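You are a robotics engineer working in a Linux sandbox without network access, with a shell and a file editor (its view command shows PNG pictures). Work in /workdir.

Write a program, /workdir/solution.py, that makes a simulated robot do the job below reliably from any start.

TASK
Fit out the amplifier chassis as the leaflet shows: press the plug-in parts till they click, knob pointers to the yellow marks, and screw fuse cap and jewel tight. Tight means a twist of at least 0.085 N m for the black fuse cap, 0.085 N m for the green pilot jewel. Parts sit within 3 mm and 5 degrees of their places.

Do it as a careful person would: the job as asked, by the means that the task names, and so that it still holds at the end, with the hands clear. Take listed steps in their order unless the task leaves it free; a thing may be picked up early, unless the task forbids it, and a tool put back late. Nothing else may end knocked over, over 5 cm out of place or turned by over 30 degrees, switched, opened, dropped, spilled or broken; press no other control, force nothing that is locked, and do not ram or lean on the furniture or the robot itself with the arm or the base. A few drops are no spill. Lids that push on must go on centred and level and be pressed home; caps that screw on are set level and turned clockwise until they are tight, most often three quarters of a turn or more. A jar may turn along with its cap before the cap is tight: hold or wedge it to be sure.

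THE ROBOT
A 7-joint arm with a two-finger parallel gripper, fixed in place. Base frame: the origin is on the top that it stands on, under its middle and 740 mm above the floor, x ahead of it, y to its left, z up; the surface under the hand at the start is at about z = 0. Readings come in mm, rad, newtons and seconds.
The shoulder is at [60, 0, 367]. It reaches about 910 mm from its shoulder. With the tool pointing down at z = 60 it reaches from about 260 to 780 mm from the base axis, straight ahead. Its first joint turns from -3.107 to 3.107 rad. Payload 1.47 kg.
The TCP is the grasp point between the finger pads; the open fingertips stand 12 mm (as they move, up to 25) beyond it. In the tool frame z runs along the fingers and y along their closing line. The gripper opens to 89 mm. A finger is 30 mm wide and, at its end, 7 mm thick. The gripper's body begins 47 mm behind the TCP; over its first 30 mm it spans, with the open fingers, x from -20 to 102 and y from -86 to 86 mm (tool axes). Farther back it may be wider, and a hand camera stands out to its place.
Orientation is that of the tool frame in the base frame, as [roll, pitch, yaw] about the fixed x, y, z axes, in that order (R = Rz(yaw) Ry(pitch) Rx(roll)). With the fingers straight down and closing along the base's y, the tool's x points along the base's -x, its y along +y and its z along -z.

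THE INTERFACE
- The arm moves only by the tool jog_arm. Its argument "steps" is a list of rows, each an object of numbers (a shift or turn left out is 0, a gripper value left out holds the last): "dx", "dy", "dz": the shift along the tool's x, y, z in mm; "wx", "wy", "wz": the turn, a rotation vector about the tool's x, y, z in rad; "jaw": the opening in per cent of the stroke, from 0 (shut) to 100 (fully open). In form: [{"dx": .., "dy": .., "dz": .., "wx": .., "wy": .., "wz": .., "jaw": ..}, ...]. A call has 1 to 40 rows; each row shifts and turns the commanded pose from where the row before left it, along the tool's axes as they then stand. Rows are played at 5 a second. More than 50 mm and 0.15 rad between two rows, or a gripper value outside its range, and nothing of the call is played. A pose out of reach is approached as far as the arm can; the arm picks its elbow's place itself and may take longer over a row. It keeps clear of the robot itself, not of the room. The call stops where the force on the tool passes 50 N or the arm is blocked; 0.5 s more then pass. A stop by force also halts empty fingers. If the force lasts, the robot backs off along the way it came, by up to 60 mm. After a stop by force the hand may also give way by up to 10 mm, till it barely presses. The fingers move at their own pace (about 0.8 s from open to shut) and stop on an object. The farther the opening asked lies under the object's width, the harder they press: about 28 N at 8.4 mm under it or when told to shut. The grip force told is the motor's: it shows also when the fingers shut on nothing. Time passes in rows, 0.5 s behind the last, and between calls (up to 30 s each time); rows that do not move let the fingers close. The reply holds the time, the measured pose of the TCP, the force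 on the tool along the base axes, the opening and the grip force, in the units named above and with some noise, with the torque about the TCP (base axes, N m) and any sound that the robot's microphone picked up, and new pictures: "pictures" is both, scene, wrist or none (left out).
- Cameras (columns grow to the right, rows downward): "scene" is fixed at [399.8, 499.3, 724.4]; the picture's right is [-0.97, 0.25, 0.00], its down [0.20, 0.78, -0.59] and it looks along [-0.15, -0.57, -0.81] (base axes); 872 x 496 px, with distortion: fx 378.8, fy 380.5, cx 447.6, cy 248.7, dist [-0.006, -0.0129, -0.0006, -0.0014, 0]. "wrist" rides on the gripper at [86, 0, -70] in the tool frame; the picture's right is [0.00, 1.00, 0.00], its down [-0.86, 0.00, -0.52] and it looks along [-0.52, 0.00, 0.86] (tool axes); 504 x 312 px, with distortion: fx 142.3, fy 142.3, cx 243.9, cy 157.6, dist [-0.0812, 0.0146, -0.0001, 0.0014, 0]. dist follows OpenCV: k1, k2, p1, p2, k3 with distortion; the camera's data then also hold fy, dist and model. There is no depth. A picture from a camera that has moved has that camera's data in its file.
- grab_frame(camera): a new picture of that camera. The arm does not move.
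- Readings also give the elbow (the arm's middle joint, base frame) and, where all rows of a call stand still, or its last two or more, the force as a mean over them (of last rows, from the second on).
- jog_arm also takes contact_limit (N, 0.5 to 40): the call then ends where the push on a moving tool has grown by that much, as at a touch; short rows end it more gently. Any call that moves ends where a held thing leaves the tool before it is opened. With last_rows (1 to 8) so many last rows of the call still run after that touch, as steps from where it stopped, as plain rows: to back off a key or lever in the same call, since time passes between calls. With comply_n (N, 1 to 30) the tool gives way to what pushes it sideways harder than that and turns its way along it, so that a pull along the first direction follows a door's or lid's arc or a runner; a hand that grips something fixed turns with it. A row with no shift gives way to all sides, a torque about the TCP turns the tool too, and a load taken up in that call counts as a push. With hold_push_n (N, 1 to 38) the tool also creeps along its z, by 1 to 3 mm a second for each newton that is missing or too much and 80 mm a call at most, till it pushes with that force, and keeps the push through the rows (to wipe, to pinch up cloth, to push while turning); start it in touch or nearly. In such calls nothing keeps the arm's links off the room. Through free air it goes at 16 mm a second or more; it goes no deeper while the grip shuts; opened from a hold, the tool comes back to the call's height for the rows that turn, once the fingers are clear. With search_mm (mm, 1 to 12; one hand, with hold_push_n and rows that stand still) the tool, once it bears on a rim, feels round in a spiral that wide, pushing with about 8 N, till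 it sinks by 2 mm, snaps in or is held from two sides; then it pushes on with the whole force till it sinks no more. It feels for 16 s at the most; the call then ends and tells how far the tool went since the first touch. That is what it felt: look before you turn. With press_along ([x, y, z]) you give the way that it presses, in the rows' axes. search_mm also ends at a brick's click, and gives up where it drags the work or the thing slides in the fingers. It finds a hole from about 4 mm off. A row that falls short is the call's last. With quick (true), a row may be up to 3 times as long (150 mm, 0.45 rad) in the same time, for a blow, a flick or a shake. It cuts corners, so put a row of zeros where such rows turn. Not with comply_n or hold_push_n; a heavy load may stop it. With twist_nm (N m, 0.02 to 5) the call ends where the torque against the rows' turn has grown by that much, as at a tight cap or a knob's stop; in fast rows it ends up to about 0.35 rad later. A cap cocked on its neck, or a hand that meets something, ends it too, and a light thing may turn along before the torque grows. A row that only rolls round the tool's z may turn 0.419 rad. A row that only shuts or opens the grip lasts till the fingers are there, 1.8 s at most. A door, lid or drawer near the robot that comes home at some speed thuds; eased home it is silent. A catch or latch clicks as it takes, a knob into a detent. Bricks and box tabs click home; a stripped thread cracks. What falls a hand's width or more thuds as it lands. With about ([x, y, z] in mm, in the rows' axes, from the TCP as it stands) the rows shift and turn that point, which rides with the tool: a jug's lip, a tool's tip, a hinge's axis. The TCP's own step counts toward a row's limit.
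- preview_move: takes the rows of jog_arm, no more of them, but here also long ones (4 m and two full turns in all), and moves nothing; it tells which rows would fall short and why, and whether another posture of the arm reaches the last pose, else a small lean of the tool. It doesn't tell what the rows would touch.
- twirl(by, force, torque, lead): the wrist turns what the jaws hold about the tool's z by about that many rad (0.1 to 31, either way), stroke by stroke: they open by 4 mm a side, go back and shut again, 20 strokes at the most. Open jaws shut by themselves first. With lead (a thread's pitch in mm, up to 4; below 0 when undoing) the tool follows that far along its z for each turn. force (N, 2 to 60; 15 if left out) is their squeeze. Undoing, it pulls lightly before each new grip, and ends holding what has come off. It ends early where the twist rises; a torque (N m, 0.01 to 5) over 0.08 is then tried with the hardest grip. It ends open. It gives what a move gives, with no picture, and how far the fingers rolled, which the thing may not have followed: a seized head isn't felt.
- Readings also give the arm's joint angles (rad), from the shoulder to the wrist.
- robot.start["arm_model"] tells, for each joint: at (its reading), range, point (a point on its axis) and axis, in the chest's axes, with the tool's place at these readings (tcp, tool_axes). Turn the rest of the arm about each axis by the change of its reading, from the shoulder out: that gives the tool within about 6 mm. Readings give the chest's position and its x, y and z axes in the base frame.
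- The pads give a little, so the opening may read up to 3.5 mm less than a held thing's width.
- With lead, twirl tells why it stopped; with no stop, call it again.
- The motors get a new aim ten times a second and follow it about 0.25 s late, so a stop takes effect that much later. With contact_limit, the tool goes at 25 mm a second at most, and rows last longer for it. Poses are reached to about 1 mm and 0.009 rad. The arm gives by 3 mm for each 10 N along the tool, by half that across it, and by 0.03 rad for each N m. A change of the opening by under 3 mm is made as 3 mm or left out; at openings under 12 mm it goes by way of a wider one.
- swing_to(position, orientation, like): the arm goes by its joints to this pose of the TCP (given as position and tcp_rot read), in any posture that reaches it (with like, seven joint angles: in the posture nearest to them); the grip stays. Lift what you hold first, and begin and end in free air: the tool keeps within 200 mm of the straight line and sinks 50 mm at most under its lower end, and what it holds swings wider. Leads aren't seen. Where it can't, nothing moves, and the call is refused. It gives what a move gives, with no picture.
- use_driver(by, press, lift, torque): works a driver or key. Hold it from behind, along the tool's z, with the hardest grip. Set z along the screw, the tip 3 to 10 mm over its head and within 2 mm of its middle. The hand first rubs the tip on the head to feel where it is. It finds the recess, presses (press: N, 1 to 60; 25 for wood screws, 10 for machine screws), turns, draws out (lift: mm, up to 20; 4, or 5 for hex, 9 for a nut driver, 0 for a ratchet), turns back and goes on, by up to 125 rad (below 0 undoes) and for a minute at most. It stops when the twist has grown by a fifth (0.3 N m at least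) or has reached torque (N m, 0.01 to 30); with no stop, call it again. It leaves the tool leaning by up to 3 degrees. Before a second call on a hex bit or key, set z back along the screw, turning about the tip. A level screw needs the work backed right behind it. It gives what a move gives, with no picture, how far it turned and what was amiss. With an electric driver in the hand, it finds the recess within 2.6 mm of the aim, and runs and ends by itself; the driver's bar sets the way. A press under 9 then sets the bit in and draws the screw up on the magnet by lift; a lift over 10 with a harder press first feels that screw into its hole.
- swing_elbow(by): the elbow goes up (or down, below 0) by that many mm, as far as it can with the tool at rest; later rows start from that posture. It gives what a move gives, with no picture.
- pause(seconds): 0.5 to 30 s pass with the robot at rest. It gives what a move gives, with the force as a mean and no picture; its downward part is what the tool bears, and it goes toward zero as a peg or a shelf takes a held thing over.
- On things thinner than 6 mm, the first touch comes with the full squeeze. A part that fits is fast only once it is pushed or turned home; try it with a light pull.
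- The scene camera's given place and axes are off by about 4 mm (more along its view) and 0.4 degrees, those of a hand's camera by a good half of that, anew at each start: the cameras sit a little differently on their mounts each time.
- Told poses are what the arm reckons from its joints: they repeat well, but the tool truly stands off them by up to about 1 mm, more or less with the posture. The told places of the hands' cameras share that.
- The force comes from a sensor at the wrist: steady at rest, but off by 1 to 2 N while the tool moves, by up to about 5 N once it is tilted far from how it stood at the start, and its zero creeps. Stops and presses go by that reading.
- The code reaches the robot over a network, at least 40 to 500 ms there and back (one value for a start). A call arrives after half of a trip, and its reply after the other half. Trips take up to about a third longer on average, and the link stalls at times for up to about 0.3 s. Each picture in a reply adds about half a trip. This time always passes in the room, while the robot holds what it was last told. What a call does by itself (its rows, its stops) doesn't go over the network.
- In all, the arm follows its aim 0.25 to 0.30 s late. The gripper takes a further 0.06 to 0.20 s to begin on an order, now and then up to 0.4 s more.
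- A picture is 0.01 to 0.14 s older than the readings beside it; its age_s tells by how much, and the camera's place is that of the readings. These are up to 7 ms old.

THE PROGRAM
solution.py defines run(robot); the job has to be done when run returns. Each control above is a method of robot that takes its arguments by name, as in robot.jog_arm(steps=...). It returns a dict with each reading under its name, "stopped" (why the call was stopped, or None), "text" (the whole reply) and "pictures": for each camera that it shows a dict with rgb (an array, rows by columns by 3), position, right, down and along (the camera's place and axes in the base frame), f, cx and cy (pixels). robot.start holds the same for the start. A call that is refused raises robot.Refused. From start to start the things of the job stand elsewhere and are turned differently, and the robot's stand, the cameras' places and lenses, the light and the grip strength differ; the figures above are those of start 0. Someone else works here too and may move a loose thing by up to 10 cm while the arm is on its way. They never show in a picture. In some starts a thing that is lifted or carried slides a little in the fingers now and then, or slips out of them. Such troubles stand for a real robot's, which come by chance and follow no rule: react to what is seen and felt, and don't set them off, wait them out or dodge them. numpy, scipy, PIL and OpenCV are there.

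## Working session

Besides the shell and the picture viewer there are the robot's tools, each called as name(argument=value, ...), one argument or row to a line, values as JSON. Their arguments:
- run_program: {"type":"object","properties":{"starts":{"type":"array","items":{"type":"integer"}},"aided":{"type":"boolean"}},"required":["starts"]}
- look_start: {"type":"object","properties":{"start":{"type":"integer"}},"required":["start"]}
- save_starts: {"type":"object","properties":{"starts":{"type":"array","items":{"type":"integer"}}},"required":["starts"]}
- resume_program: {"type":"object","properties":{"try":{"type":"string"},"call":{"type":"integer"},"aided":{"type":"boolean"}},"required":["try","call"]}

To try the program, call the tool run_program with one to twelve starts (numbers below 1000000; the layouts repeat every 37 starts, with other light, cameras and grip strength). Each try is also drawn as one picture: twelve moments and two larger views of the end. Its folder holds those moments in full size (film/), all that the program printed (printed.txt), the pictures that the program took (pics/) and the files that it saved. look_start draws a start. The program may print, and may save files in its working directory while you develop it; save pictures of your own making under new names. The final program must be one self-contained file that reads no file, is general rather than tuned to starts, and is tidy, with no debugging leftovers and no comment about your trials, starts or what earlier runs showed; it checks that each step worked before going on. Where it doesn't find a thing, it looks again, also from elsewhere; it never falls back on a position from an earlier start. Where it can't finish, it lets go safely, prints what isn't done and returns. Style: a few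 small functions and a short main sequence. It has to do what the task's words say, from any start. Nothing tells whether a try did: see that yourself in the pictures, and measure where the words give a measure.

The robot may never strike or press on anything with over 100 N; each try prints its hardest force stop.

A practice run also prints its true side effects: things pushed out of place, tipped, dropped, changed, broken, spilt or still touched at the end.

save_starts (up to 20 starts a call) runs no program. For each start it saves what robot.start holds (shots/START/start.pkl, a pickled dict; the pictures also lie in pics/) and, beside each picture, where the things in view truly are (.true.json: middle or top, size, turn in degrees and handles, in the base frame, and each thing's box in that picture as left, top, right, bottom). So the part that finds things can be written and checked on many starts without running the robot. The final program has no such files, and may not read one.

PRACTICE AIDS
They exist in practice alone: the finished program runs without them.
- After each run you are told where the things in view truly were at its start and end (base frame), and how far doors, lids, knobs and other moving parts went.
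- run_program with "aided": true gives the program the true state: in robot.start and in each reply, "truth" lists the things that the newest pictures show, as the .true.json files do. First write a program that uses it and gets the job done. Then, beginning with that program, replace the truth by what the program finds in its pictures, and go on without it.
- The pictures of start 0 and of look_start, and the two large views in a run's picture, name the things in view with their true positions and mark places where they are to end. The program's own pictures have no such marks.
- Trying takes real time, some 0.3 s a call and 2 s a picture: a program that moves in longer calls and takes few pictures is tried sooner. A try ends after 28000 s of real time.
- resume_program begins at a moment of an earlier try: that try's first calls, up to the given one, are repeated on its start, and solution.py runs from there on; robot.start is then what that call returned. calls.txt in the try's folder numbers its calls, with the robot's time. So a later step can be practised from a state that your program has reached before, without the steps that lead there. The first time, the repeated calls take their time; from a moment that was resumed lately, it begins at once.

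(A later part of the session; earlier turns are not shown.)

```bash
cd /workdir; cat src/a_geom.py src/b_arm.py
```

```text
import base64
import functools
import io
import itertools
import lzma
from types import SimpleNamespace

import cv2
import numpy as np
from numpy.lib.stride_tricks import sliding_window_view
from scipy.optimize import least_squares
from scipy.spatial.transform import Rotation
from scipy.special import softmax

# ---------------------------------------------------------------- geometry

UP, SKEW = np.array([0.0, 0.0, 1.0]), np.array([0.61, 0.53, 0.59])
CHANCE = np.random.default_rng(0)


def vec(*values):
    return np.array(values, float)


def norm(v):
    return np.sqrt(dot(v, v))


def dot(a, b):
    return np.einsum("...i,...i->...", a, b)


def unit(v):
    return v / np.maximum(norm(v), 1e-9)[..., None]


def wrap(angle):
    return (angle + np.pi) % (2 * np.pi) - np.pi


def heading(angle):
    """The level unit vector at this angle from the base's x."""
    return np.stack([np.cos(angle), np.sin(angle), np.zeros(np.shape(angle))], -1)


def turn(axis, angle):
    """Rotation matrices about x, y or z (axis 0, 1 or 2)."""
    j, k = (axis + 1) % 3, (axis + 2) % 3
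    R = np.zeros(np.shape(angle) + (3, 3))
    R[..., axis, axis] = 1
    R[..., j, j] = R[..., k, k] = np.cos(angle)
    R[..., k, j], R[..., j, k] = np.sin(angle), -np.sin(angle)
    return R


def frame(z, x):
    """Rotation matrices with this z axis and an x axis as near as can be to x."""
    z = unit(z)
    x = unit(x - z * dot(x, z)[..., None])
    return np.stack(np.broadcast_arrays(x, np.cross(z, x), z), -1)


def rotvec(R):
    return Rotation.from_matrix(R).as_rotvec()


def rotation(v):
    return Rotation.from_rotvec(v).as_matrix()


def angle_between(a, b):
    return np.arctan2(norm(np.cross(a, b)), dot(a, b))


def grid(*axes):
    """All combinations of the values, one column for each axis."""
    return np.stack(np.meshgrid(*axes, indexing="ij"), -1).reshape(-1, len(axes)).astype(float)


def climb(score, starts, spread, rounds=10, tries=24):
    """Moves each row of starts to where score is highest nearby. Gives the rows and their scores."""
    x, rng = starts, np.random.default_rng(0)
    for shrink in np.geomspace(1, 0.08, rounds):
        steps = shrink * spread * rng.normal(size=(len(x), tries // 2, x.shape[1]))
        trials = x[:, None] + np.concatenate([steps, -steps, 0 * steps[:, :1]], 1)
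        scores = score(trials)
        best = np.take_along_axis(trials, np.argsort(-scores)[:, :4, None], 1)
        x = vec(0.5, 0.25, 0.15, 0.1) @ best
    return x, score(x[:, None])[:, 0]


class Place:
    """A level frame on the table."""

    def __init__(self, x, y, yaw):
        self.pose, self.R = vec(x, y, yaw), turn(2, yaw)

    def at(self, *local):
        return self.put(vec(*local))

    def put(self, points):
        return vec(*self.pose[:2], 0) + points @ self.R.T

    def take(self, points):
        return (points - vec(*self.pose[:2], 0)) @ self.R

    def box(self, centre, half):
        return Box(self.at(*centre), half, self.R)


class Box:
    def __init__(self, centre, half, R=np.eye(3)):
        self.centre, self.half, self.R = np.asarray(centre, float), np.asarray(half, float), R

    def distance(self, points):
        d = np.abs((points - self.centre) @ self.R) - self.half
        return norm(np.maximum(d, 0)) + np.minimum(d.max(-1), 0)

    def hull(self):
        return self.centre + (grid(*[np.linspace(-1, 1, 9)] * 3) * self.half) @ self.R.T


class Cylinder:
    def __init__(self, foot, axis, length, radius):
        self.centre, self.axis = foot + axis * length / 2, axis
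        self.half = vec(radius, length / 2)

    def distance(self, points):
        offset = points - self.centre
        along = offset @ self.axis
        a = np.sqrt(np.maximum(dot(offset, offset) - along ** 2, 0)) - self.half[0]
        b = np.abs(along) - self.half[1]
        return np.hypot(np.maximum(a, 0), np.maximum(b, 0)) + np.minimum(np.maximum(a, b), 0)

    def hull(self):
        rim = self.half[0] * heading(np.arange(16) * np.pi / 8) @ frame(self.axis, SKEW).T
        return self.centre + np.concatenate([rim - self.half[1] * self.axis, rim + self.half[1] * self.axis])


def clearance(balls, solids, far=40.0):
    """Least gap between sets of balls (..., n, [x, y, z, radius]) and the solids."""
    points, radii = balls[..., :3].reshape(-1, *balls.shape[-2:-1], 3), balls[..., 3].reshape(-1, balls.shape[-2])
    gap = np.full(radii.shape[0], float(far))
    low, high, reach = points.min(0, initial=1e4), points.max(0, initial=-1e4), radii.max(0, initial=0) + far
    for solid in solids:
        near = norm(np.clip(solid.centre, low, high) - solid.centre) < norm(solid.half) + reach
        if near.any():
            gap = np.minimum(gap, (solid.distance(points[:, near]) - radii[:, near]).min(-1))
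    return gap.reshape(balls.shape[:-2])


def carried(balls, p, R):
    """Balls given in a frame, placed at the poses (p, R) of that frame."""
    points = p[..., None, :] + balls[:, :3] @ np.swapaxes(R, -1, -2)
    return np.concatenate([points, np.broadcast_to(balls[:, 3:], points.shape[:-1] + (1,))], -1)


# ---------------------------------------------------------------- the robot's shape and motion

SHOULDER = vec(60, 0, 367)
UPPER_ARM, FOREARM, WRIST = vec(52.5, 0, 293), vec(-77.5, 0, 342.5), vec(-76, 0, 247)
STAND = [Box((5, 40, 85), (135, 170, 15)), Cylinder(vec(0, 0, 0), UP, 70, 110),
         Cylinder(vec(60, 0, 100), UP, 12, 64), Cylinder(vec(60, 0, 100), UP, 190, 48)]
TABLE = Box((0, 0, -50), (2000, 2000, 50))
POSTS = [Cylinder(vec(-100, 170, 100), UP, 900, 35), Cylinder(vec(60, 0, 100), UP, 190, 62)]
JOINT_GIVE, TOOL_GIVE = 1e-6 * vec(0.7, 1.2, 1.5, 1.1, 1.0, 0.9, 1.2), 0.26  # rad for each N mm, mm for each N
FULL_OPENING = 88.9
NOTHING = np.zeros((0, 4))
PAD_WIDTH, PAD_LENGTH = 30.0, 37.0


def fingertip(opening):
    """How far the fingertips stand beyond the TCP."""
    return np.sqrt(55.0 ** 2 - (opening / 2 - 9) ** 2) - 30


@functools.cache
def hand_balls(opening):
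    """The gripper and its camera as balls in the tool frame."""
    y, z = opening / 2, fingertip(opening)
    finger = [grid(np.linspace(-11.5, 11.5, 5), [y + 3.5], z - 3.5 - vec(0, 6, 13, 21, 29, 37), [3.5]),
              grid([-4, 4], [y + 9.5], [z - 12], [4.5]), grid([-3, 3], [y + 12], [z - 21], [6]),
              grid([0], [y + 13], [z - 31], [9]), grid([-8, 8], [y + 11], [z - 47], [8]),
              grid([0], [y + 19], [z - 44], [9]), grid([0], [y + 26], [z - 59], [9]),
              grid([0], [0.75 * y + 46], [-40 - 0.72 * y], [11])]
    body = [grid([-7, 6, 19], np.linspace(-41, 41, 5), [-61], [13]), grid([3, 13], [-31, 0, 31], [-84], [23]),
            grid([-7, 13], [-31, 0, 31], [-106], [23]), grid([0], [-12, 12], [-135, -160], [40]),
            grid([-46], [-12, 12], [-97, -113], [16]), grid([93], [0], [-85], [20]),
            grid([66], [0], [-104], [12]), grid([0], [0], [-200, -240], [48])]
    finger = np.concatenate(finger)
    return np.concatenate([finger, finger * (1, -1, 1, 1)] + body)


def forward(q):
    """The tool's pose, and the arm's links as balls, at joint angles q."""
    R3 = turn(2, q[..., 0]) @ turn(1, q[..., 1]) @ turn(2, q[..., 2])
    R4 = R3 @ turn(1, q[..., 3])
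    R6 = R4 @ turn(2, q[..., 4]) @ turn(1, q[..., 5])
    elbow = SHOULDER + R3 @ UPPER_ARM
    wrist = elbow + R4 @ FOREARM
    links = [carried(grid([0], [0], [-100], [62]), elbow, R3), carried(grid([0], [-45, 45], [0], [58]), elbow, R3),
             carried(grid([0], [0], [-260, -180, -100], [52]), wrist, R4),
             carried(grid([0], [-40, 40], [0], [50]), wrist, R6)]
    return wrist + R6 @ WRIST, R6 @ turn(2, q[..., 6] + np.pi), np.concatenate(links, -2)


def postures(p, R, limits, q7=np.linspace(-2.95, 2.95, 60)):
    """All joint angles that give this tool pose, over a range of angles of the last joint."""
    R6 = R @ turn(2, -q7 - np.pi)
    span = p - R6 @ WRIST - SHOULDER
    d, l1, l2 = norm(span), norm(UPPER_ARM), norm(FOREARM)
    sx, sz = dot(span, R6[..., 0]), dot(span, R6[..., 2])
    with np.errstate(invalid="ignore"):
        q4 = np.arccos((d * d - l1 * l1 - l2 * l2) / (2 * l1 * l2))
        q4 += np.arctan2(UPPER_ARM[0], UPPER_ARM[2]) - np.arctan2(FOREARM[0], FOREARM[2])
        span4 = FOREARM + turn(1, -q4) @ UPPER_ARM
        spread = np.arccos(span4[:, 2] / np.hypot(sx, sz))
    found = []
    for side in (1, -1):
        q6 = wrap(-np.arctan2(sx, sz) - side * spread)
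        R5 = R6 @ turn(1, -q6)
        q5 = wrap(np.arctan2(0, span4[:, 0]) - np.arctan2(dot(span, R5[..., 1]), dot(span, R5[..., 0])))
        R3 = R5 @ turn(2, -q5) @ turn(1, -q4)
        q1, q3 = np.arctan2(R3[:, 1, 2], R3[:, 0, 2]), np.arctan2(R3[:, 2, 1], -R3[:, 2, 0])
        q2 = np.arccos(np.clip(R3[:, 2, 2], -1, 1))
        found += [np.stack([q1, q2, q3, q4, q5, q6, q7], 1),
                  np.stack([wrap(q1 + np.pi), -q2, wrap(q3 + np.pi), q4, q5, q6, q7], 1)]
    q = np.concatenate(found)
    return q[((q > limits[0] + 0.06) & (q < limits[1] - 0.06)).all(1)]


def jacobian(q):
    """How the tool's place (in units of 300 mm) and turn follow from the joints."""
    p, R, _ = forward(np.concatenate([q[..., None, :], q[..., None, :] + 1e-4 * np.eye(7)], -2))
    W = R[..., 1:, :, :] @ np.swapaxes(R[..., :1, :, :], -1, -2)
    spin = np.stack([W[..., 2, 1], W[..., 0, 2], W[..., 1, 0]], -1)
    return np.swapaxes(np.concatenate([(p[..., 1:, :] - p[..., :1, :]) / 300, spin], -1), -1, -2) / 1e-4


def row(shift, spin):
    return dict(zip(("dx", "dy", "dz", "wx", "wy", "wz"), map(float, [*shift, *spin])))


class Trouble(Exception):
    """A step did not go as planned."""


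class Arm:
    def __init__(self, robot):
        self.robot = robot
        self.limits = np.array(robot.start["arm_model"]["range"]).T
        self.load, self.bias, self.barred = NOTHING, np.zeros(6), []
        self.clicked = self.bumped = False
        self.note(robot.start)

    def note(self, reply):
        self.reply, self.q = reply, vec(*reply["joint angles"])
        self.p, self.R = vec(*reply["position"]), Rotation.from_euler("xyz", reply["tcp_rot"]).as_matrix()
        self.opening, self.wrench = reply["opening"], np.r_[reply["contact_force"], reply["ft_torque"]]
        self.force, self.torque = np.split(self.wrench - self.bias, 2)
        self.clicked |= "snap" in reply.get("heard", "")
        self.bumped |= "passed its limit" in (reply["stopped"] or "")
        if "out of reach" in reply.get("text", ""):
            self.barred.append((self.p, self.R))
        return reply

    def jog(self, rows, **options):
        return self.note(self.robot.jog_arm(steps=rows, **options))

    def line(self, p, R=None, step=30.0, rest=0, **options):
        """Moves the tool straight to a pose, by step mm a row, and rests there for some rows."""
        R = self.R if R is None else R
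        spin = rotvec(self.R.T @ R)
        n = int(np.clip(np.ceil(max(norm(p - self.p) / step, norm(spin) / 0.12)), 1, 40 - rest))
        rows = [row((p - self.p) / n @ self.R @ rotation(spin * i / n), spin / n) for i in range(n)]
        return self.jog(rows + [{}] * rest, **options)

    def go(self, p, R=None, step=30.0):
        """Moves the tool straight to a pose in free air and checks that it got there."""
        for _ in range(2):
            if self.line(p, R, step, rest=1)["stopped"]:
                raise Trouble(f"the arm {self.reply['stopped']}")
            if norm(self.p - p) < 2:
                return
        raise Trouble("the arm fell short")

    def bear(self, force, p, R):
        """Pushes straight down with about this force while the tool stays over the pose (p, R).
        The joints give under a load, and not only upward, so their aim is set against that."""
        J = jacobian(self.q) * vec(300, 300, 300, 1, 1, 1)[:, None]
        excess = self.force * (UP if force and self.opening < 2.5 else 1) - force * UP
        aim = ((J * JOINT_GIVE) @ J[:3].T + TOOL_GIVE * np.eye(6, 3)) @ excess
        aim += 0.7 * np.r_[(p - self.p) * (1, 1, 0), rotvec(R @ self.R.T)]
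        return self.jog([row(aim[:3] @ self.R, aim[3:] @ self.R), {}, {}])

    def pushing(self, force):
        """The options of a call that keeps a downward push."""
        return dict(hold_push_n=force, press_along=(-UP @ self.R).tolist())

    def roll(self, angle, centre, step, rest=0, **options):
        """Turns the tool about the upright through centre, by step rad a row, and rests for some rows."""
        count, pivot = int(np.ceil(abs(angle) / step)), (centre - self.p) * (1, 1, 0) @ self.R
        return self.jog([row(0 * UP, UP @ self.R * angle / count)] * count + [{}] * rest, about=pivot.tolist(), **options)

    def ease(self):
        """Takes a push off."""
        for _ in range(3):
            if norm(self.force) > 3:
                self.bear(0, self.p, self.R)

    def tare(self):
        """Takes the force and torque that show now, with nothing touched, for zero."""
        self.bias, self.force, self.torque = self.wrench, np.zeros(3), np.zeros(3)

    def twist(self, centre):
        """The torque on the tool about the upright through centre."""
        return self.torque[2] + np.cross(self.p - centre, self.force)[2] / 1000

    def jaws(self, opening):
        return self.jog([{"jaw": float(np.clip(100 * opening / FULL_OPENING, 0, 100))}])

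    def body_clearance(self, q, solids, opening):
        """Gaps of the hand with its load, and of the links, to the solids and to the robot itself."""
        p, R, links = forward(q)
        hand = carried(np.concatenate([hand_balls(opening)[::2], hand_balls(opening)[-40:], self.load]), p, R)
        bulge = SHOULDER + (turn(2, q[..., :1]) @ vec(0, 30, -95))
        to_shoulder = (np.minimum(norm(hand[..., :3] - SHOULDER) - 103, norm(hand[..., :3] - bulge) - 124)
                       - hand[..., 3]).min(-1)
        to_forearm = (norm(hand[..., -40:, None, :3] - links[..., None, :5, :3])
                      - hand[..., -40:, None, 3] - links[..., None, :5, 3]).min((-1, -2))
        own = np.minimum(np.minimum(to_shoulder, to_forearm), clearance(hand, STAND + POSTS))
        return clearance(hand, solids + [TABLE]), np.minimum(clearance(links, solids + STAND + POSTS[:1] + [TABLE]), own + 15)

    def posture_for(self, poses, solids, opening):
        """Joint angles at the first pose from which the arm can run through the others, and their cost."""
        path = [postures(*poses[0], self.limits)]
        if not len(path[0]) or any(norm(p - at) < 40 and norm(R - axes).max() < 0.3
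                                   for p, R in poses for at, axes in self.barred):
            return None, np.inf
        cost = 0.12 * np.abs(path[0] - self.q).sum(1)
        for p, R in poses[1:]:
            nearby = postures(p, R, self.limits)
            if not len(nearby):
                return None, np.inf
            jump = norm(path[-1][:, None] - nearby)
            path.append(nearby[jump.argmin(1)])
            cost += jump.min(1) ** 2 + 10 * (jump.min(1) > 1.0)
        path = np.array(path)
        margin = np.minimum(path - self.limits[0], self.limits[1] - path).min((0, 2))
        weakest = np.linalg.svd(jacobian(path), compute_uv=False)[..., -1].min(0)
        gap = self.body_clearance(path, solids, opening)[1].min(0)
        elbow = forward(path)[2][..., 1:3, 2].mean((0, 2))
        cost += 4 * np.maximum(0.4 - margin, 0) + 20 * np.maximum(0.15 - weakest, 0) + (660 - elbow) / 200
        cost += (40 - gap) / 30 + 10 * (gap < 15)
        return (path[0, cost.argmin()], cost.min()) if cost.min() < 10 else (None, np.inf)

    def route(self, goal, solids):
        """Joint waypoints to the goal along which nothing is touched; none if there is no such way."""
        ends = self.body_clearance(np.array([self.q, goal]), solids, self.opening)
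        t = np.linspace(0, 1, 13)[:, None]

        def free(a, b):
            q = a[..., None, :] + t * (b - a)[..., None, :]
            hand, links = self.body_clearance(q, solids, self.opening)
            away = np.minimum(norm(q - self.q), norm(q - goal))
            need = np.minimum(25, np.clip(ends[0].min() - 1, 0, 9) + 40 * away)
            p, R, _ = forward(q)
            upturn = R[..., 2, 2].max(-1) - R[..., [0, -1], 2, 2].max(-1)
            stray = norm(p - p[..., :1, :] - t * (p[..., -1:, :] - p[..., :1, :])).max(-1)
            sink = np.minimum(p[..., 0, 2], p[..., -1, 2]) - p[..., 2].min(-1)
            tame = (stray < 170) & (sink < 40) & (upturn < 0.25) & (R[..., 2, 2].max(-1) < -0.1)
            return tame & ((hand > need) & (links > min(ends[1].min() - 1, 25))).all(-1)

        if free(self.q, goal):
            return [goal]
        for spread in np.repeat([0.12, 0.25, 0.45, 0.7], 2):
            for share in (vec(0.5), vec(0.2, 0.8), vec(0.05, 0.5, 0.95)):
                bend = spread * (CHANCE.normal(size=(40, 1, 7)) + 0.4 * CHANCE.normal(size=(40, len(share), 7)))
                vias = np.clip(self.q + share[:, None] * (goal - self.q) + bend, *(self.limits + [[0.1], [-0.1]]))
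                ways = np.concatenate([np.tile(self.q, (40, 1, 1)), vias, np.tile(goal, (40, 1, 1))], 1)
                for i in range(len(share) + 1):
                    ways = ways[free(ways[:, i], ways[:, i + 1])] if len(ways) else ways
                if len(ways):
                    return list(min(ways, key=lambda way: norm(np.diff(way, axis=0)).sum())[1:])
        return []

    def leg(self, q, splits=3):
        """Goes straight by the joints to a posture, in pieces if it is refused as a whole. Tells whether it did."""
        p, R, _ = forward(q)
        try:
            self.note(self.robot.swing_to(position=p.tolist(), like=q.tolist(),
                                          orientation=Rotation.from_matrix(R).as_euler("xyz").tolist()))
        except self.robot.Refused:
            return splits > 0 and self.leg((self.q + q) / 2, splits - 1) and self.leg(q, splits - 1)
        if self.reply["stopped"]:
            raise Trouble(f"the arm {self.reply['stopped']}")
        return True

    def retreat(self):
        """Lifts the hand out of close quarters, to where it is easily turned."""
        outward = (self.p - SHOULDER) * (1, 1, 0)
        self.line(self.p + 60 * UP, step=15, contact_limit=10)
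        self.line(vec(*self.p[:2], 340) + unit(outward) * (np.clip(norm(outward), 330, 600) - norm(outward)))

    def swing(self, goal, solids):
        """Goes to a posture, round the solids. Tells whether it did."""
        for _ in range(3):
            way = self.route(goal, solids)
            if way and all(map(self.leg, way)):
                return True
            if self.p[2] < 320:
                self.retreat()
            elif not way:
                break
        return False
```

```bash
cd /workdir; cat src/c_view.py src/d_chassis.py src/e_parts.py src/f_bench.py
```

```text
# ---------------------------------------------------------------- pictures

DECK_TOP, BLOCK_FACE, PRINT, CLOTH, FIRST_KIND = range(1, 6)


def network(rgb, channels, layers, outputs, weights):
    """Runs a small convolutional network over a picture; its outputs are maps. The layers are
    b: a residual block, d: down to half the size, u: up again. The weights are signed bytes, packed."""
    stream = io.BytesIO(lzma.decompress(base64.b85decode("".join(weights.split()))))

    def take(*shape):
        return np.frombuffer(stream.read(np.prod(shape)), np.int8).reshape(shape) / np.float32(48)

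    tones = np.log((np.pad(rgb, ((1, 1), (1, 1), (0, 0)), "edge") + np.float32(8)) / 128)
    tones = tones @ np.float32([[-1.2, 4.8, 0], [-0.4, -8.4, 1.5], [1.6, 3.6, 0]]) + np.float32([1.2, 0, 0])
    x = np.tensordot(sliding_window_view(tones, (4, 4), (0, 1))[::2, ::2], take(3, 4, 4, channels), 3) + take(channels)
    skipped = []
    for layer in layers:
        if layer == "d":
            skipped.append(x)
            x = cv2.resize(x, None, fx=0.5, fy=0.5)
        elif layer == "u":
            x = (cv2.resize(x, None, fx=2, fy=2) + skipped.pop()) / 2
        else:
            hidden = np.maximum(np.tensordot(x, take(channels, channels), 1) + take(channels), 0)
            x = x + cv2.merge([cv2.filter2D(plane, -1, take(3, 3), borderType=cv2.BORDER_CONSTANT)
                               for plane in cv2.split(hidden)])
    return np.tensordot(x, take(channels, outputs), 1) + take(outputs)


class View:
    """A picture with its camera. mount corrects the camera's given place and axes."""

    def __init__(self, picture, mount=np.zeros(6)):
        self.rgb = picture["rgb"].astype(np.uint8)
        self.told_p = vec(*picture["position"])
        self.told_R = Rotation.from_matrix(vec(picture["right"], picture["down"], picture["along"]).T).as_matrix()
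        self.f, self.middle = vec(picture["f"], picture.get("fy", picture["f"])), vec(picture["cx"], picture["cy"])
        self.dist, self.size = vec(*picture["dist"]), vec(*self.rgb.shape[1::-1])
        self.clear = np.ones(self.rgb.shape[:2], np.uint8)
        self.remount(mount)
        self.read()

    def read(self):
        """Notes, as bytes, the chance of each class at each pixel, and the lead of each kind of part over them."""
        height, width = self.clear.shape
        maps = network(np.pad(self.rgb, ((0, -height % 16), (0, -width % 16), (0, 0)), "edge"), **CLASS_NET)
        chances = np.moveaxis(softmax(cv2.resize(maps, None, fx=2, fy=2)[:height, :width], -1), -1, 0).copy()
        self.classes = np.uint8(255 * chances[:FIRST_KIND])
        leads = np.arctanh(0.9 * (chances[FIRST_KIND:] - chances[:FIRST_KIND].sum(0)))
        self.evidence = dict(zip(KINDS, np.uint8(128.5 + 86 * leads)))

    def remount(self, mount):
        self.mount, self.p, self.R = mount, self.told_p + self.told_R @ mount[:3], self.told_R @ rotation(mount[3:])

    def project(self, points):
        """Columns and rows of points; points outside the field of view land outside the picture."""
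        local = (points - self.p.astype(points.dtype)) @ self.R.astype(points.dtype)
        depth = np.maximum(local[..., 2], 1e-3)
        x, y = local[..., 0] / depth, local[..., 1] / depth
        k1, k2, p1, p2, k3, fx, fy, cx, cy = np.r_[self.dist, self.f, self.middle].tolist()
        r2 = np.minimum(x * x + y * y, 1.3 * float(norm(self.size / 2 / self.f)) ** 2)
        gain = 1 + r2 * (k1 + r2 * (k2 + r2 * k3)) + 2 * (p1 * np.clip(y, -3, 3) + p2 * np.clip(x, -3, 3))
        return np.stack([(x * gain + p2 * r2) * fx + cx, (y * gain + p1 * r2) * fy + cy], -1)

    def pick(self, image, points):
        """Values of an image of this picture's size where the points show, zero outside it."""
        return sample(image, self.project(points))

    def outline(self, points, grow=0):
        """A mask of the pixels that the hull of the points covers, grown by some pixels."""
        mask = np.zeros_like(self.clear)
        ahead = points[unit(points - self.p) @ self.R[:, 2] > 0.15]
        if len(ahead) > 2:
            corners = cv2.convexHull(np.round(self.project(ahead)).astype(np.int32))
            cv2.fillConvexPoly(mask, corners, 1)
            if grow:
                cv2.polylines(mask, [corners], True, 1, 2 * grow)
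        return mask > 0

    def hide(self, balls):
        """Marks what these balls cover as not to be trusted."""
        for ball in balls[(balls[:, :3] - self.p) @ self.R[:, 2] > balls[:, 3]]:
            sight = frame(ball[:3] - self.p, self.R[:, 0])
            self.clear[self.outline(ball[:3] + (ball[3] + 2) * heading(np.arange(12) * np.pi / 6) @ sight.T)] = 0


def sample(image, pixels):
    flat = np.clip(pixels, -9, 9999).astype(np.float32).reshape(-1, 2)
    rows = np.concatenate([flat, np.zeros((1024 - len(flat) % 1024, 2), np.float32)]).reshape(-1, 1024, 2)
    values = cv2.remap(image, rows, None, cv2.INTER_LINEAR)
    return values.reshape((-1,) + image.shape[2:])[:len(flat)].reshape(pixels.shape[:-1] + image.shape[2:])


def disc(radius):
    return cv2.getStructuringElement(cv2.MORPH_ELLIPSE, (2 * radius + 1,) * 2)


def sheet(xs, ys, z):
    """A level sheet of points, x growing to the right and y downward."""
    return np.stack(np.broadcast_arrays(xs, ys[:, None], z), -1)


def overhead(views, label, points):
    """The chance of a class at the points, the nearest views counting most."""
    total, weights = 0, 1e-12
    for view in views:
        pixels = view.project(points.astype(np.float32))
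        weight = sample(view.clear, pixels) * (200 / norm(points - view.p)) ** 6
        total, weights = total + weight * sample(view.classes[label], pixels), weights + weight
    return np.float32(total / weights / 255)

# ---------------------------------------------------------------- the chassis

DECK = 52.0
PREAMPS = [(-155, -2), (-100, -2), (-45, -2)]
OUTPUTS, RECTIFIER = [(-68, 65), (-3, 65)], (64, 65)
CLAMPS, LINK = [(22, -4), (87, -4)], (152, -10)
SHAFTS, PILOT, FUSE = [(-155, -70), (-100, -70), (-45, -70), (10, -70)], (85, -70), (152, -70)


def ring(inner, outer):
    return lambda x, y: np.abs(np.hypot(x, y) - (inner + outer) / 2) < (outer - inner) / 2, outer + 3, outer + 3


def word(width):
    return lambda x, y: (np.abs(x) < width / 2) & (np.abs(y) < 2.25), width / 2 + 3, 5.25


ARROW = lambda x, y: (y < 3) & (np.abs(x) < (y + 6) / 2), 7.5, 7.5
MARKS = ([(vec(x, y, DECK + 7.3), ring(6.5, 13)) for x, y in PREAMPS]
         + [(vec(x, y, DECK + 12.6), ring(10, 17.5)) for x, y in OUTPUTS]
         + [(vec(x, y, DECK + 14), ring(15.7, 18.5)) for x, y in CLAMPS]
         + [(vec(x, y + 22.05, DECK), ARROW) for x, y in SHAFTS]
         + [(vec(x - 0.55, y - below, DECK), word(width)) for (x, y), below, width in zip(
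             PREAMPS + OUTPUTS + [RECTIFIER, LINK] + SHAFTS + [PILOT, FUSE],
             [22.9] * 3 + [24.95] * 3 + [21.3] + [21.05] * 6, (27, 27, 27, 26, 26, 31, 14, 17, 19, 28, 29, 18, 17))])


def rough_chassis(views):
    """The chassis' place from pictures taken high above it, or None. Its back is toward the leaflet."""
    cells = sheet(np.arange(-500, 900, 4.0), np.arange(-800, 800, 4.0), DECK)
    deck = cv2.morphologyEx(np.uint8(overhead(views, DECK_TOP, cells) > 0.5), cv2.MORPH_OPEN, disc(2))
    deck = cv2.morphologyEx(cv2.morphologyEx(deck, cv2.MORPH_CLOSE, disc(3)), cv2.MORPH_OPEN, disc(4))
    count, labels, stats, _ = cv2.connectedComponentsWithStats(deck)
    if count < 2:
        return None
    middle, size, angle = cv2.minAreaRect(np.float32(cells[labels == 1 + stats[1:, 4].argmax(), :2]))
    if np.abs(np.sort(size) - (200, 380)).max() > 35:
        return None
    places = [Place(*middle, np.radians(angle + 90 * (size[1] > size[0]) + flip)) for flip in (0, 180)]
    behind = grid(np.arange(-200, 200, 20), np.arange(230, 330, 20), [DECK])
    return max(places, key=lambda place: overhead(views, PRINT, place.put(behind)).mean())


def sight_mark(view, place, mark, reach):
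    """The pixel at which a mark shows within reach mm of where it is expected, or None."""
    (centre, (inside, half_x, half_y)), n = mark, int(2 * reach)
    xs, ys = (np.arange(-int(2 * half) - n, int(2 * half) + n + 1) / 2 for half in (half_x, half_y))
    pixels = view.project(place.put(centre + sheet(xs, ys, 0)))
    blur = 0.8 / min(norm(pixels[0, 1] - pixels[0, 0]), norm(pixels[1, 0] - pixels[0, 0]))
    if blur > 3.6 or sample(view.clear, pixels[n:-n, n:-n]).min() < 1:
        return None
    pattern = cv2.GaussianBlur(inside(*np.meshgrid(xs, ys)).astype(np.float32), (0, 0), blur)[n:-n, n:-n]
    match = cv2.matchTemplate(sample(view.rgb[..., 0].astype(np.float32), pixels), pattern, cv2.TM_CCOEFF_NORMED)
    row, column = np.unravel_index(match.argmax(), match.shape)
    if not (0 < row < 2 * n and 0 < column < 2 * n and match.max() > 0.78):
        return None
    peak = [i - n + (a - c) / (a - 2 * b + c) / 2
            for i, (a, b, c) in ((column, match[row, column - 1:column + 2]), (row, match[row - 1:row + 2, column]))]
    return view.project(place.put(centre + vec(*peak, 0) / 2))


def fit_chassis(views, place, reaches=(4, 2.5), calibrate=False):
    """The chassis' place from its marks, with the camera's mount if asked, and the number of marks that agree."""
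    guess, mount, start = place.pose, views[0].mount, place.pose
    for reach in reaches:
        sights = [[(mark[0], pixel) for mark in MARKS
                   if (pixel := sight_mark(view, Place(*guess), mark, reach)) is not None] for view in views]
        if sum(map(len, sights)) < 3:
            return place, 0

        def misses(x):
            for view in views:
                view.remount(x[3:] if calibrate else mount)
            miss = [view.project(Place(*x[:3]).put(np.array([s[0] for s in seen]))) - [s[1] for s in seen]
                    for view, seen in zip(views, sights) if seen]
            return np.r_[(x[:3] - start) * (0.01, 0.01, 3), x[3:] * vec(0.1, 0.1, 0.1, 50, 50, 50)[:len(x) - 3],
                         np.concatenate(miss).ravel()]

        fit = least_squares(misses, np.r_[guess, views[0].mount] if calibrate else guess, loss="cauchy", f_scale=0.5,
                            x_scale="jac")
        guess, miss = fit.x[:3], misses(fit.x)[len(fit.x):].reshape(-1, 2)
    return Place(*guess), int((norm(miss) < 0.8).sum())

# ---------------------------------------------------------------- the parts


class Kind:
    """A round part. profile gives its radius at some heights over its foot; grip is the height down to which the
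    fingers reach when it is fitted, tilt that of its axis when it lies, sunk its depth in a block's hole,
    and rise how far it is lifted to clear its socket."""

    def __init__(self, name, profile, grip, tilt=90, sunk=0, rise=42):
        self.name, self.grip, self.tilt, self.sunk, self.rise = name, grip, np.radians(tilt), sunk, rise
        self.corners = vec((0, 0), *profile, (profile[-1][0], 0))
        self.length, self.radius = self.corners.max(0)
        self.spans = [(a[0], b[0], max(a[1], b[1])) for a, b in zip(self.corners, self.corners[1:]) if b[0] > a[0]]
        heights = np.r_[self.corners[1:-1, 0], np.linspace(0.01, self.length - 0.01, 2 + int(self.length / 14))]
        radii = np.r_[self.corners[1:-1, 1], np.interp(heights[len(profile):], *self.corners.T)]
        self.skin = (heading(np.arange(12) * np.pi / 6)[:, None] * radii[:, None]
                     + np.outer(heights - self.length / 2, UP)).reshape(-1, 3)

    def drop(self, axes):
        """How far its lowest point lies under its middle."""
        rise = axes[..., 2:]
        return (self.corners[:, 1] * np.sqrt(np.abs(1 - rise ** 2)) - (self.corners[:, 0] - self.length / 2) * rise).max(-1)

    @functools.cache
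    def surface(self, count):
        """Points spread over the part as it shows from +x, measured from its middle, and their normals,
        which are as long as the area that they stand for."""
        steps, t = np.diff(self.corners, axis=0), (np.arange(400) + 0.5) / 400
        line, slope = self.corners[:-1, None] + t[:, None] * steps[:, None], unit(steps)
        facing = np.where(np.abs(slope[:, 1]) < 0.15, 0.5, 1)
        area = np.cumsum(2 * np.pi * line[..., 1] * (facing * norm(steps))[:, None] / len(t))
        piece, i = np.divmod(np.searchsorted(area, (np.arange(count) + 0.5) / count * area[-1]), len(t))
        outward = heading(wrap(2.39996 * np.arange(count)) * facing[piece])
        points = outward * line[piece, i, 1:] + np.outer(line[piece, i, 0] - self.length / 2, UP)
        normals = outward * slope[piece, :1] - np.outer(slope[piece, 1], UP)
        return np.float32(points), np.float32(normals * area[-1] / count)


KINDS = OUTPUT_VALVE, RECTIFIER_VALVE, CAPACITOR, PREAMP_VALVE, CAN, LINK_PLUG, CARTRIDGE, FUSE_CAP, BULB, JEWEL, KNOB = (
    Kind("output valve", [(0, 9.5), (12, 9.5), (12, 16), (36, 16), (78, 15.3), (88, 11), (93, 1)], 55, sunk=12),
    Kind("rectifier valve", [(0, 9.5), (12, 9.5), (12, 16), (36, 16), (45, 14.5), (66, 18.7), (86, 14), (95, 10), (99, 1)],
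         54, tilt=86, sunk=12),
    Kind("capacitor", [(0, 15), (62, 15)], 38),
    Kind("preamp valve", [(0, 6), (7, 6), (8, 10.5), (46, 10.5), (53, 7), (59, 1)], 24, sunk=7),
    Kind("screening can", [(0, 14.4), (64, 14.4)], 40, rise=78),
    Kind("link plug", [(0, 6), (7, 6), (7, 12), (25, 12)], 11, sunk=7),
    Kind("fuse", [(0, 3.2), (32, 3.2)], 21.5, sunk=13),
    Kind("fuse cap", [(0, 10.3), (28, 10.3)], 10),
    Kind("pilot bulb", [(0, 4.5), (12, 4.5), (17, 5.4), (22, 4), (24, 1)], 14, sunk=12),
    Kind("jewel", [(0, 12.4), (17, 12.4), (22, 11), (27, 7), (29, 1)], 6),
    Kind("knob", [(0, 14), (3, 14), (3, 11.3), (19, 10.5)], 6, tilt=99))


class Part:
    def __init__(self, kind, middle, axis=UP):
        self.kind, self.middle, self.axis, self.sureness = kind, middle, axis, 1.0

    def at(self, height):
        return self.middle + np.multiply.outer(height - self.kind.length / 2, self.axis)

    def solids(self):
        return [Cylinder(self.at(low), self.axis, high - low, radius) for low, high, radius in self.kind.spans]

    def hull(self):
        return self.middle + self.kind.skin @ frame(self.axis, SKEW).T

    def balls(self):
        radius = min(self.kind.radius, self.kind.length / 2)
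        return np.c_[self.at(np.linspace(radius, self.kind.length - radius, 5)), np.full(5, self.kind.radius)]

# ---------------------------------------------------------------- the bench round the chassis

BLOCK_TOP, BLOCK_HALF = 18.0, vec(85, 125)
HOLES = [[(PREAMP_VALVE, x, 28, 7.5) for x in (-57, 0, 57)],
         [(OUTPUT_VALVE, -57, 92, 11), (OUTPUT_VALVE, 0, 92, 11), (RECTIFIER_VALVE, 57, 92, 11),
          (LINK_PLUG, -57, -33, 7.5), (CARTRIDGE, -57, -93, 4), (BULB, 0, -93, 5.3)]]


class Heap:
    """A crumpled cloth, given by a mask of its footprint over a grid of 4 mm from corner."""

    def __init__(self, mask, place, corner):
        self.place, self.corner = place, corner
        self.map = 4 * (cv2.distanceTransform(1 - mask, cv2.DIST_L2, 5) - cv2.distanceTransform(mask, cv2.DIST_L2, 5))
        cells = place.put(np.c_[12 * np.argwhere(mask[::3, ::3])[:, ::-1] + corner, np.full(mask[::3, ::3].sum(), 18)])
        self.balls = np.c_[cells, np.full(len(cells), 9)]
        self.centre, self.half = cells.mean(0), np.ptp(cells, axis=0) * 0.7 + 80 * UP

    def distance(self, points):
        cells = np.clip((self.place.take(points)[..., :2] - self.corner) / 4, 0, vec(*self.map.shape[::-1]) - 1)
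        return np.maximum(sample(self.map, cells) + np.maximum(points[..., 2] - 30, 0) / 2, points[..., 2] - 105)


def fit_border(image, axes, corner, start, half, edges):
    """The place of a rectangle that is lighter than its surroundings in a map with 2 mm cells from corner.
    edges are the outward directions of the sides that count."""
    t = np.linspace(-0.97, 0.97, 40)[:, None]
    rim = np.concatenate([(edge + t * vec(-edge[1], edge[0])) * half for edge in vec(*edges)])
    outward = np.repeat(vec(*edges), len(t), 0)

    def contrast(poses, reach):
        R = turn(2, poses[..., 2])[..., :2, :2]
        values = [sample(image, (poses[..., None, :2] + (rim + k * outward) @ np.swapaxes(R, -1, -2) - corner) / 2)
                  for k in np.linspace(-reach, reach, 6)]
        return np.tanh(sum(values[:3]) - sum(values[3:])).mean(-1)

    poses = vec(*start, 0) + grid([-20, 20], [-60, -20, 20, 60], [0])
    for reach in (25, 8, 3):
        poses, scores = climb(lambda x: contrast(x, reach), poses, vec(0.6, 0.6, 0.003) * reach)
    x, y, yaw = poses[scores.argmax()]
    return Place(*axes.at(x, y, 0)[:2], axes.pose[2] + yaw), scores.max()


def leaflet_solids(front):
    """The tent-shaped leaflet whose front edge lies along the x of this place."""
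    lean = turn(0, np.radians(-29))
    return [Box(front.put(lean @ vec(0, 6, 152)), (218, 8, 155), front.R @ lean), front.box((0, 150, 55), (218, 88, 55))]


class Bench:
    """What stands on the table besides the parts: the chassis, two blocks, the leaflet and cloths."""

    def __init__(self, views, chassis):
        self.chassis, corner = chassis, vec(-680, -300)
        points = chassis.put(sheet(np.arange(corner[0], 680, 2), np.arange(corner[1], 460, 2), BLOCK_TOP))
        faces = overhead(views, BLOCK_FACE, points)
        blocks = [fit_border(faces, chassis, corner, (x, 20), BLOCK_HALF, [(1, 0), (-1, 0), (0, 1), (0, -1)])
                  for x in (-310, 310)]
        front = fit_border(overhead(views, PRINT, points), chassis, corner, (0, 220), vec(210, 8), [(1, 0), (-1, 0), (0, -1)])
        self.blocks, self.scores = [block[0] for block in blocks], [blocks[0][1], blocks[1][1], front[1]]
        self.front = Place(*front[0].at(0, -17, 0)[:2], front[0].pose[2])
        self.leaflet = leaflet_solids(self.front)
        self.body = [chassis.box((0, 0, DECK / 2), (190, 100, DECK / 2)), chassis.box((-151, 65, 74), (28, 29, 24)),
                     chassis.box((148, 65, 77), (35, 31, 25))]
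        points = points[::2, ::2]
        apart = clearance(np.dstack([points, 0 * points[..., 0]])[..., None, :], self.leaflet + self.body + STAND) > 5
        mask = cv2.morphologyEx(np.uint8(apart & (overhead(views, CLOTH, points) > 0.3)), cv2.MORPH_OPEN, disc(2))
        count, labels, stats, _ = cv2.connectedComponentsWithStats(mask)
        self.cloths = [Heap(cv2.morphologyEx(cv2.dilate(np.uint8(labels == i), disc(2)), cv2.MORPH_CLOSE, disc(8)), chassis, corner)
                       for i in range(1, count) if stats[i, 4] > 400]
        self.slabs = [block.box((0, 0, BLOCK_TOP / 2), (*BLOCK_HALF, BLOCK_TOP / 2)) for block in self.blocks]
        self.holes = [(kind, block.at(x, y, BLOCK_TOP), radius)
                      for block, holes in zip(self.blocks, HOLES) for kind, x, y, radius in holes]
        self.sockets = [Cylinder(chassis.at(x, y, DECK), UP, height, radius) for places, height, radius in (
            (PREAMPS + [LINK], 8, 13), (OUTPUTS + [RECTIFIER], 13, 18), (CLAMPS, 14, 19), (SHAFTS, 17, 5),
            ([PILOT], 11, 11), ([FUSE], 18, 9)) for x, y in places]
        self.solids = self.body + self.slabs + self.leaflet + self.cloths
        self.ground = np.zeros((1000, 1000), np.float32)
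        for solid in self.slabs + self.body + self.sockets:
            rim = solid.hull() - 1.5 * np.sign((solid.hull() - solid.centre) @ chassis.R) @ chassis.R.T
            corners = cv2.convexHull(np.int32(8 * (rim[:, :2] + 1000)))
            cv2.fillConvexPoly(self.ground, corners, solid.hull()[:, 2].max(), cv2.LINE_8, 4)

    def level(self, points):
        """The height of what lies under the points: table, block or chassis."""
        return sample(self.ground, (points[..., :2] + 1000) / 2)

    def headroom(self, view):
        """For each pixel, 255 less the height under which the bench's fittings or the hand hide things."""
        image = np.full_like(view.clear, 255)
        for solid in sorted(self.slabs + self.body + self.sockets, key=lambda solid: solid.hull()[:, 2].max()):
            hull = solid.hull()
            image[view.outline(hull[hull[:, 2] > hull[:, 2].max() - 0.1])] = 255 - hull[:, 2].max()
        return image * view.clear

    def free_spots(self, near, solids):
        """Places on the table with room for a part and the hand, the best first."""
        spots = self.chassis.put(grid(np.arange(-500, 501, 20), np.arange(-190, 171, 20), [0]))
        room = clearance(np.c_[spots + 10 * UP, np.zeros(len(spots))][:, None], solids + STAND, 90)
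        merit = room - 0.04 * norm(spots - near) - 0.2 * np.abs(norm(spots - SHOULDER * (1, 1, 0)) - 480)
        return spots[room > 52][thinned(spots[room > 52], merit[room > 52], 50, 8)]
```

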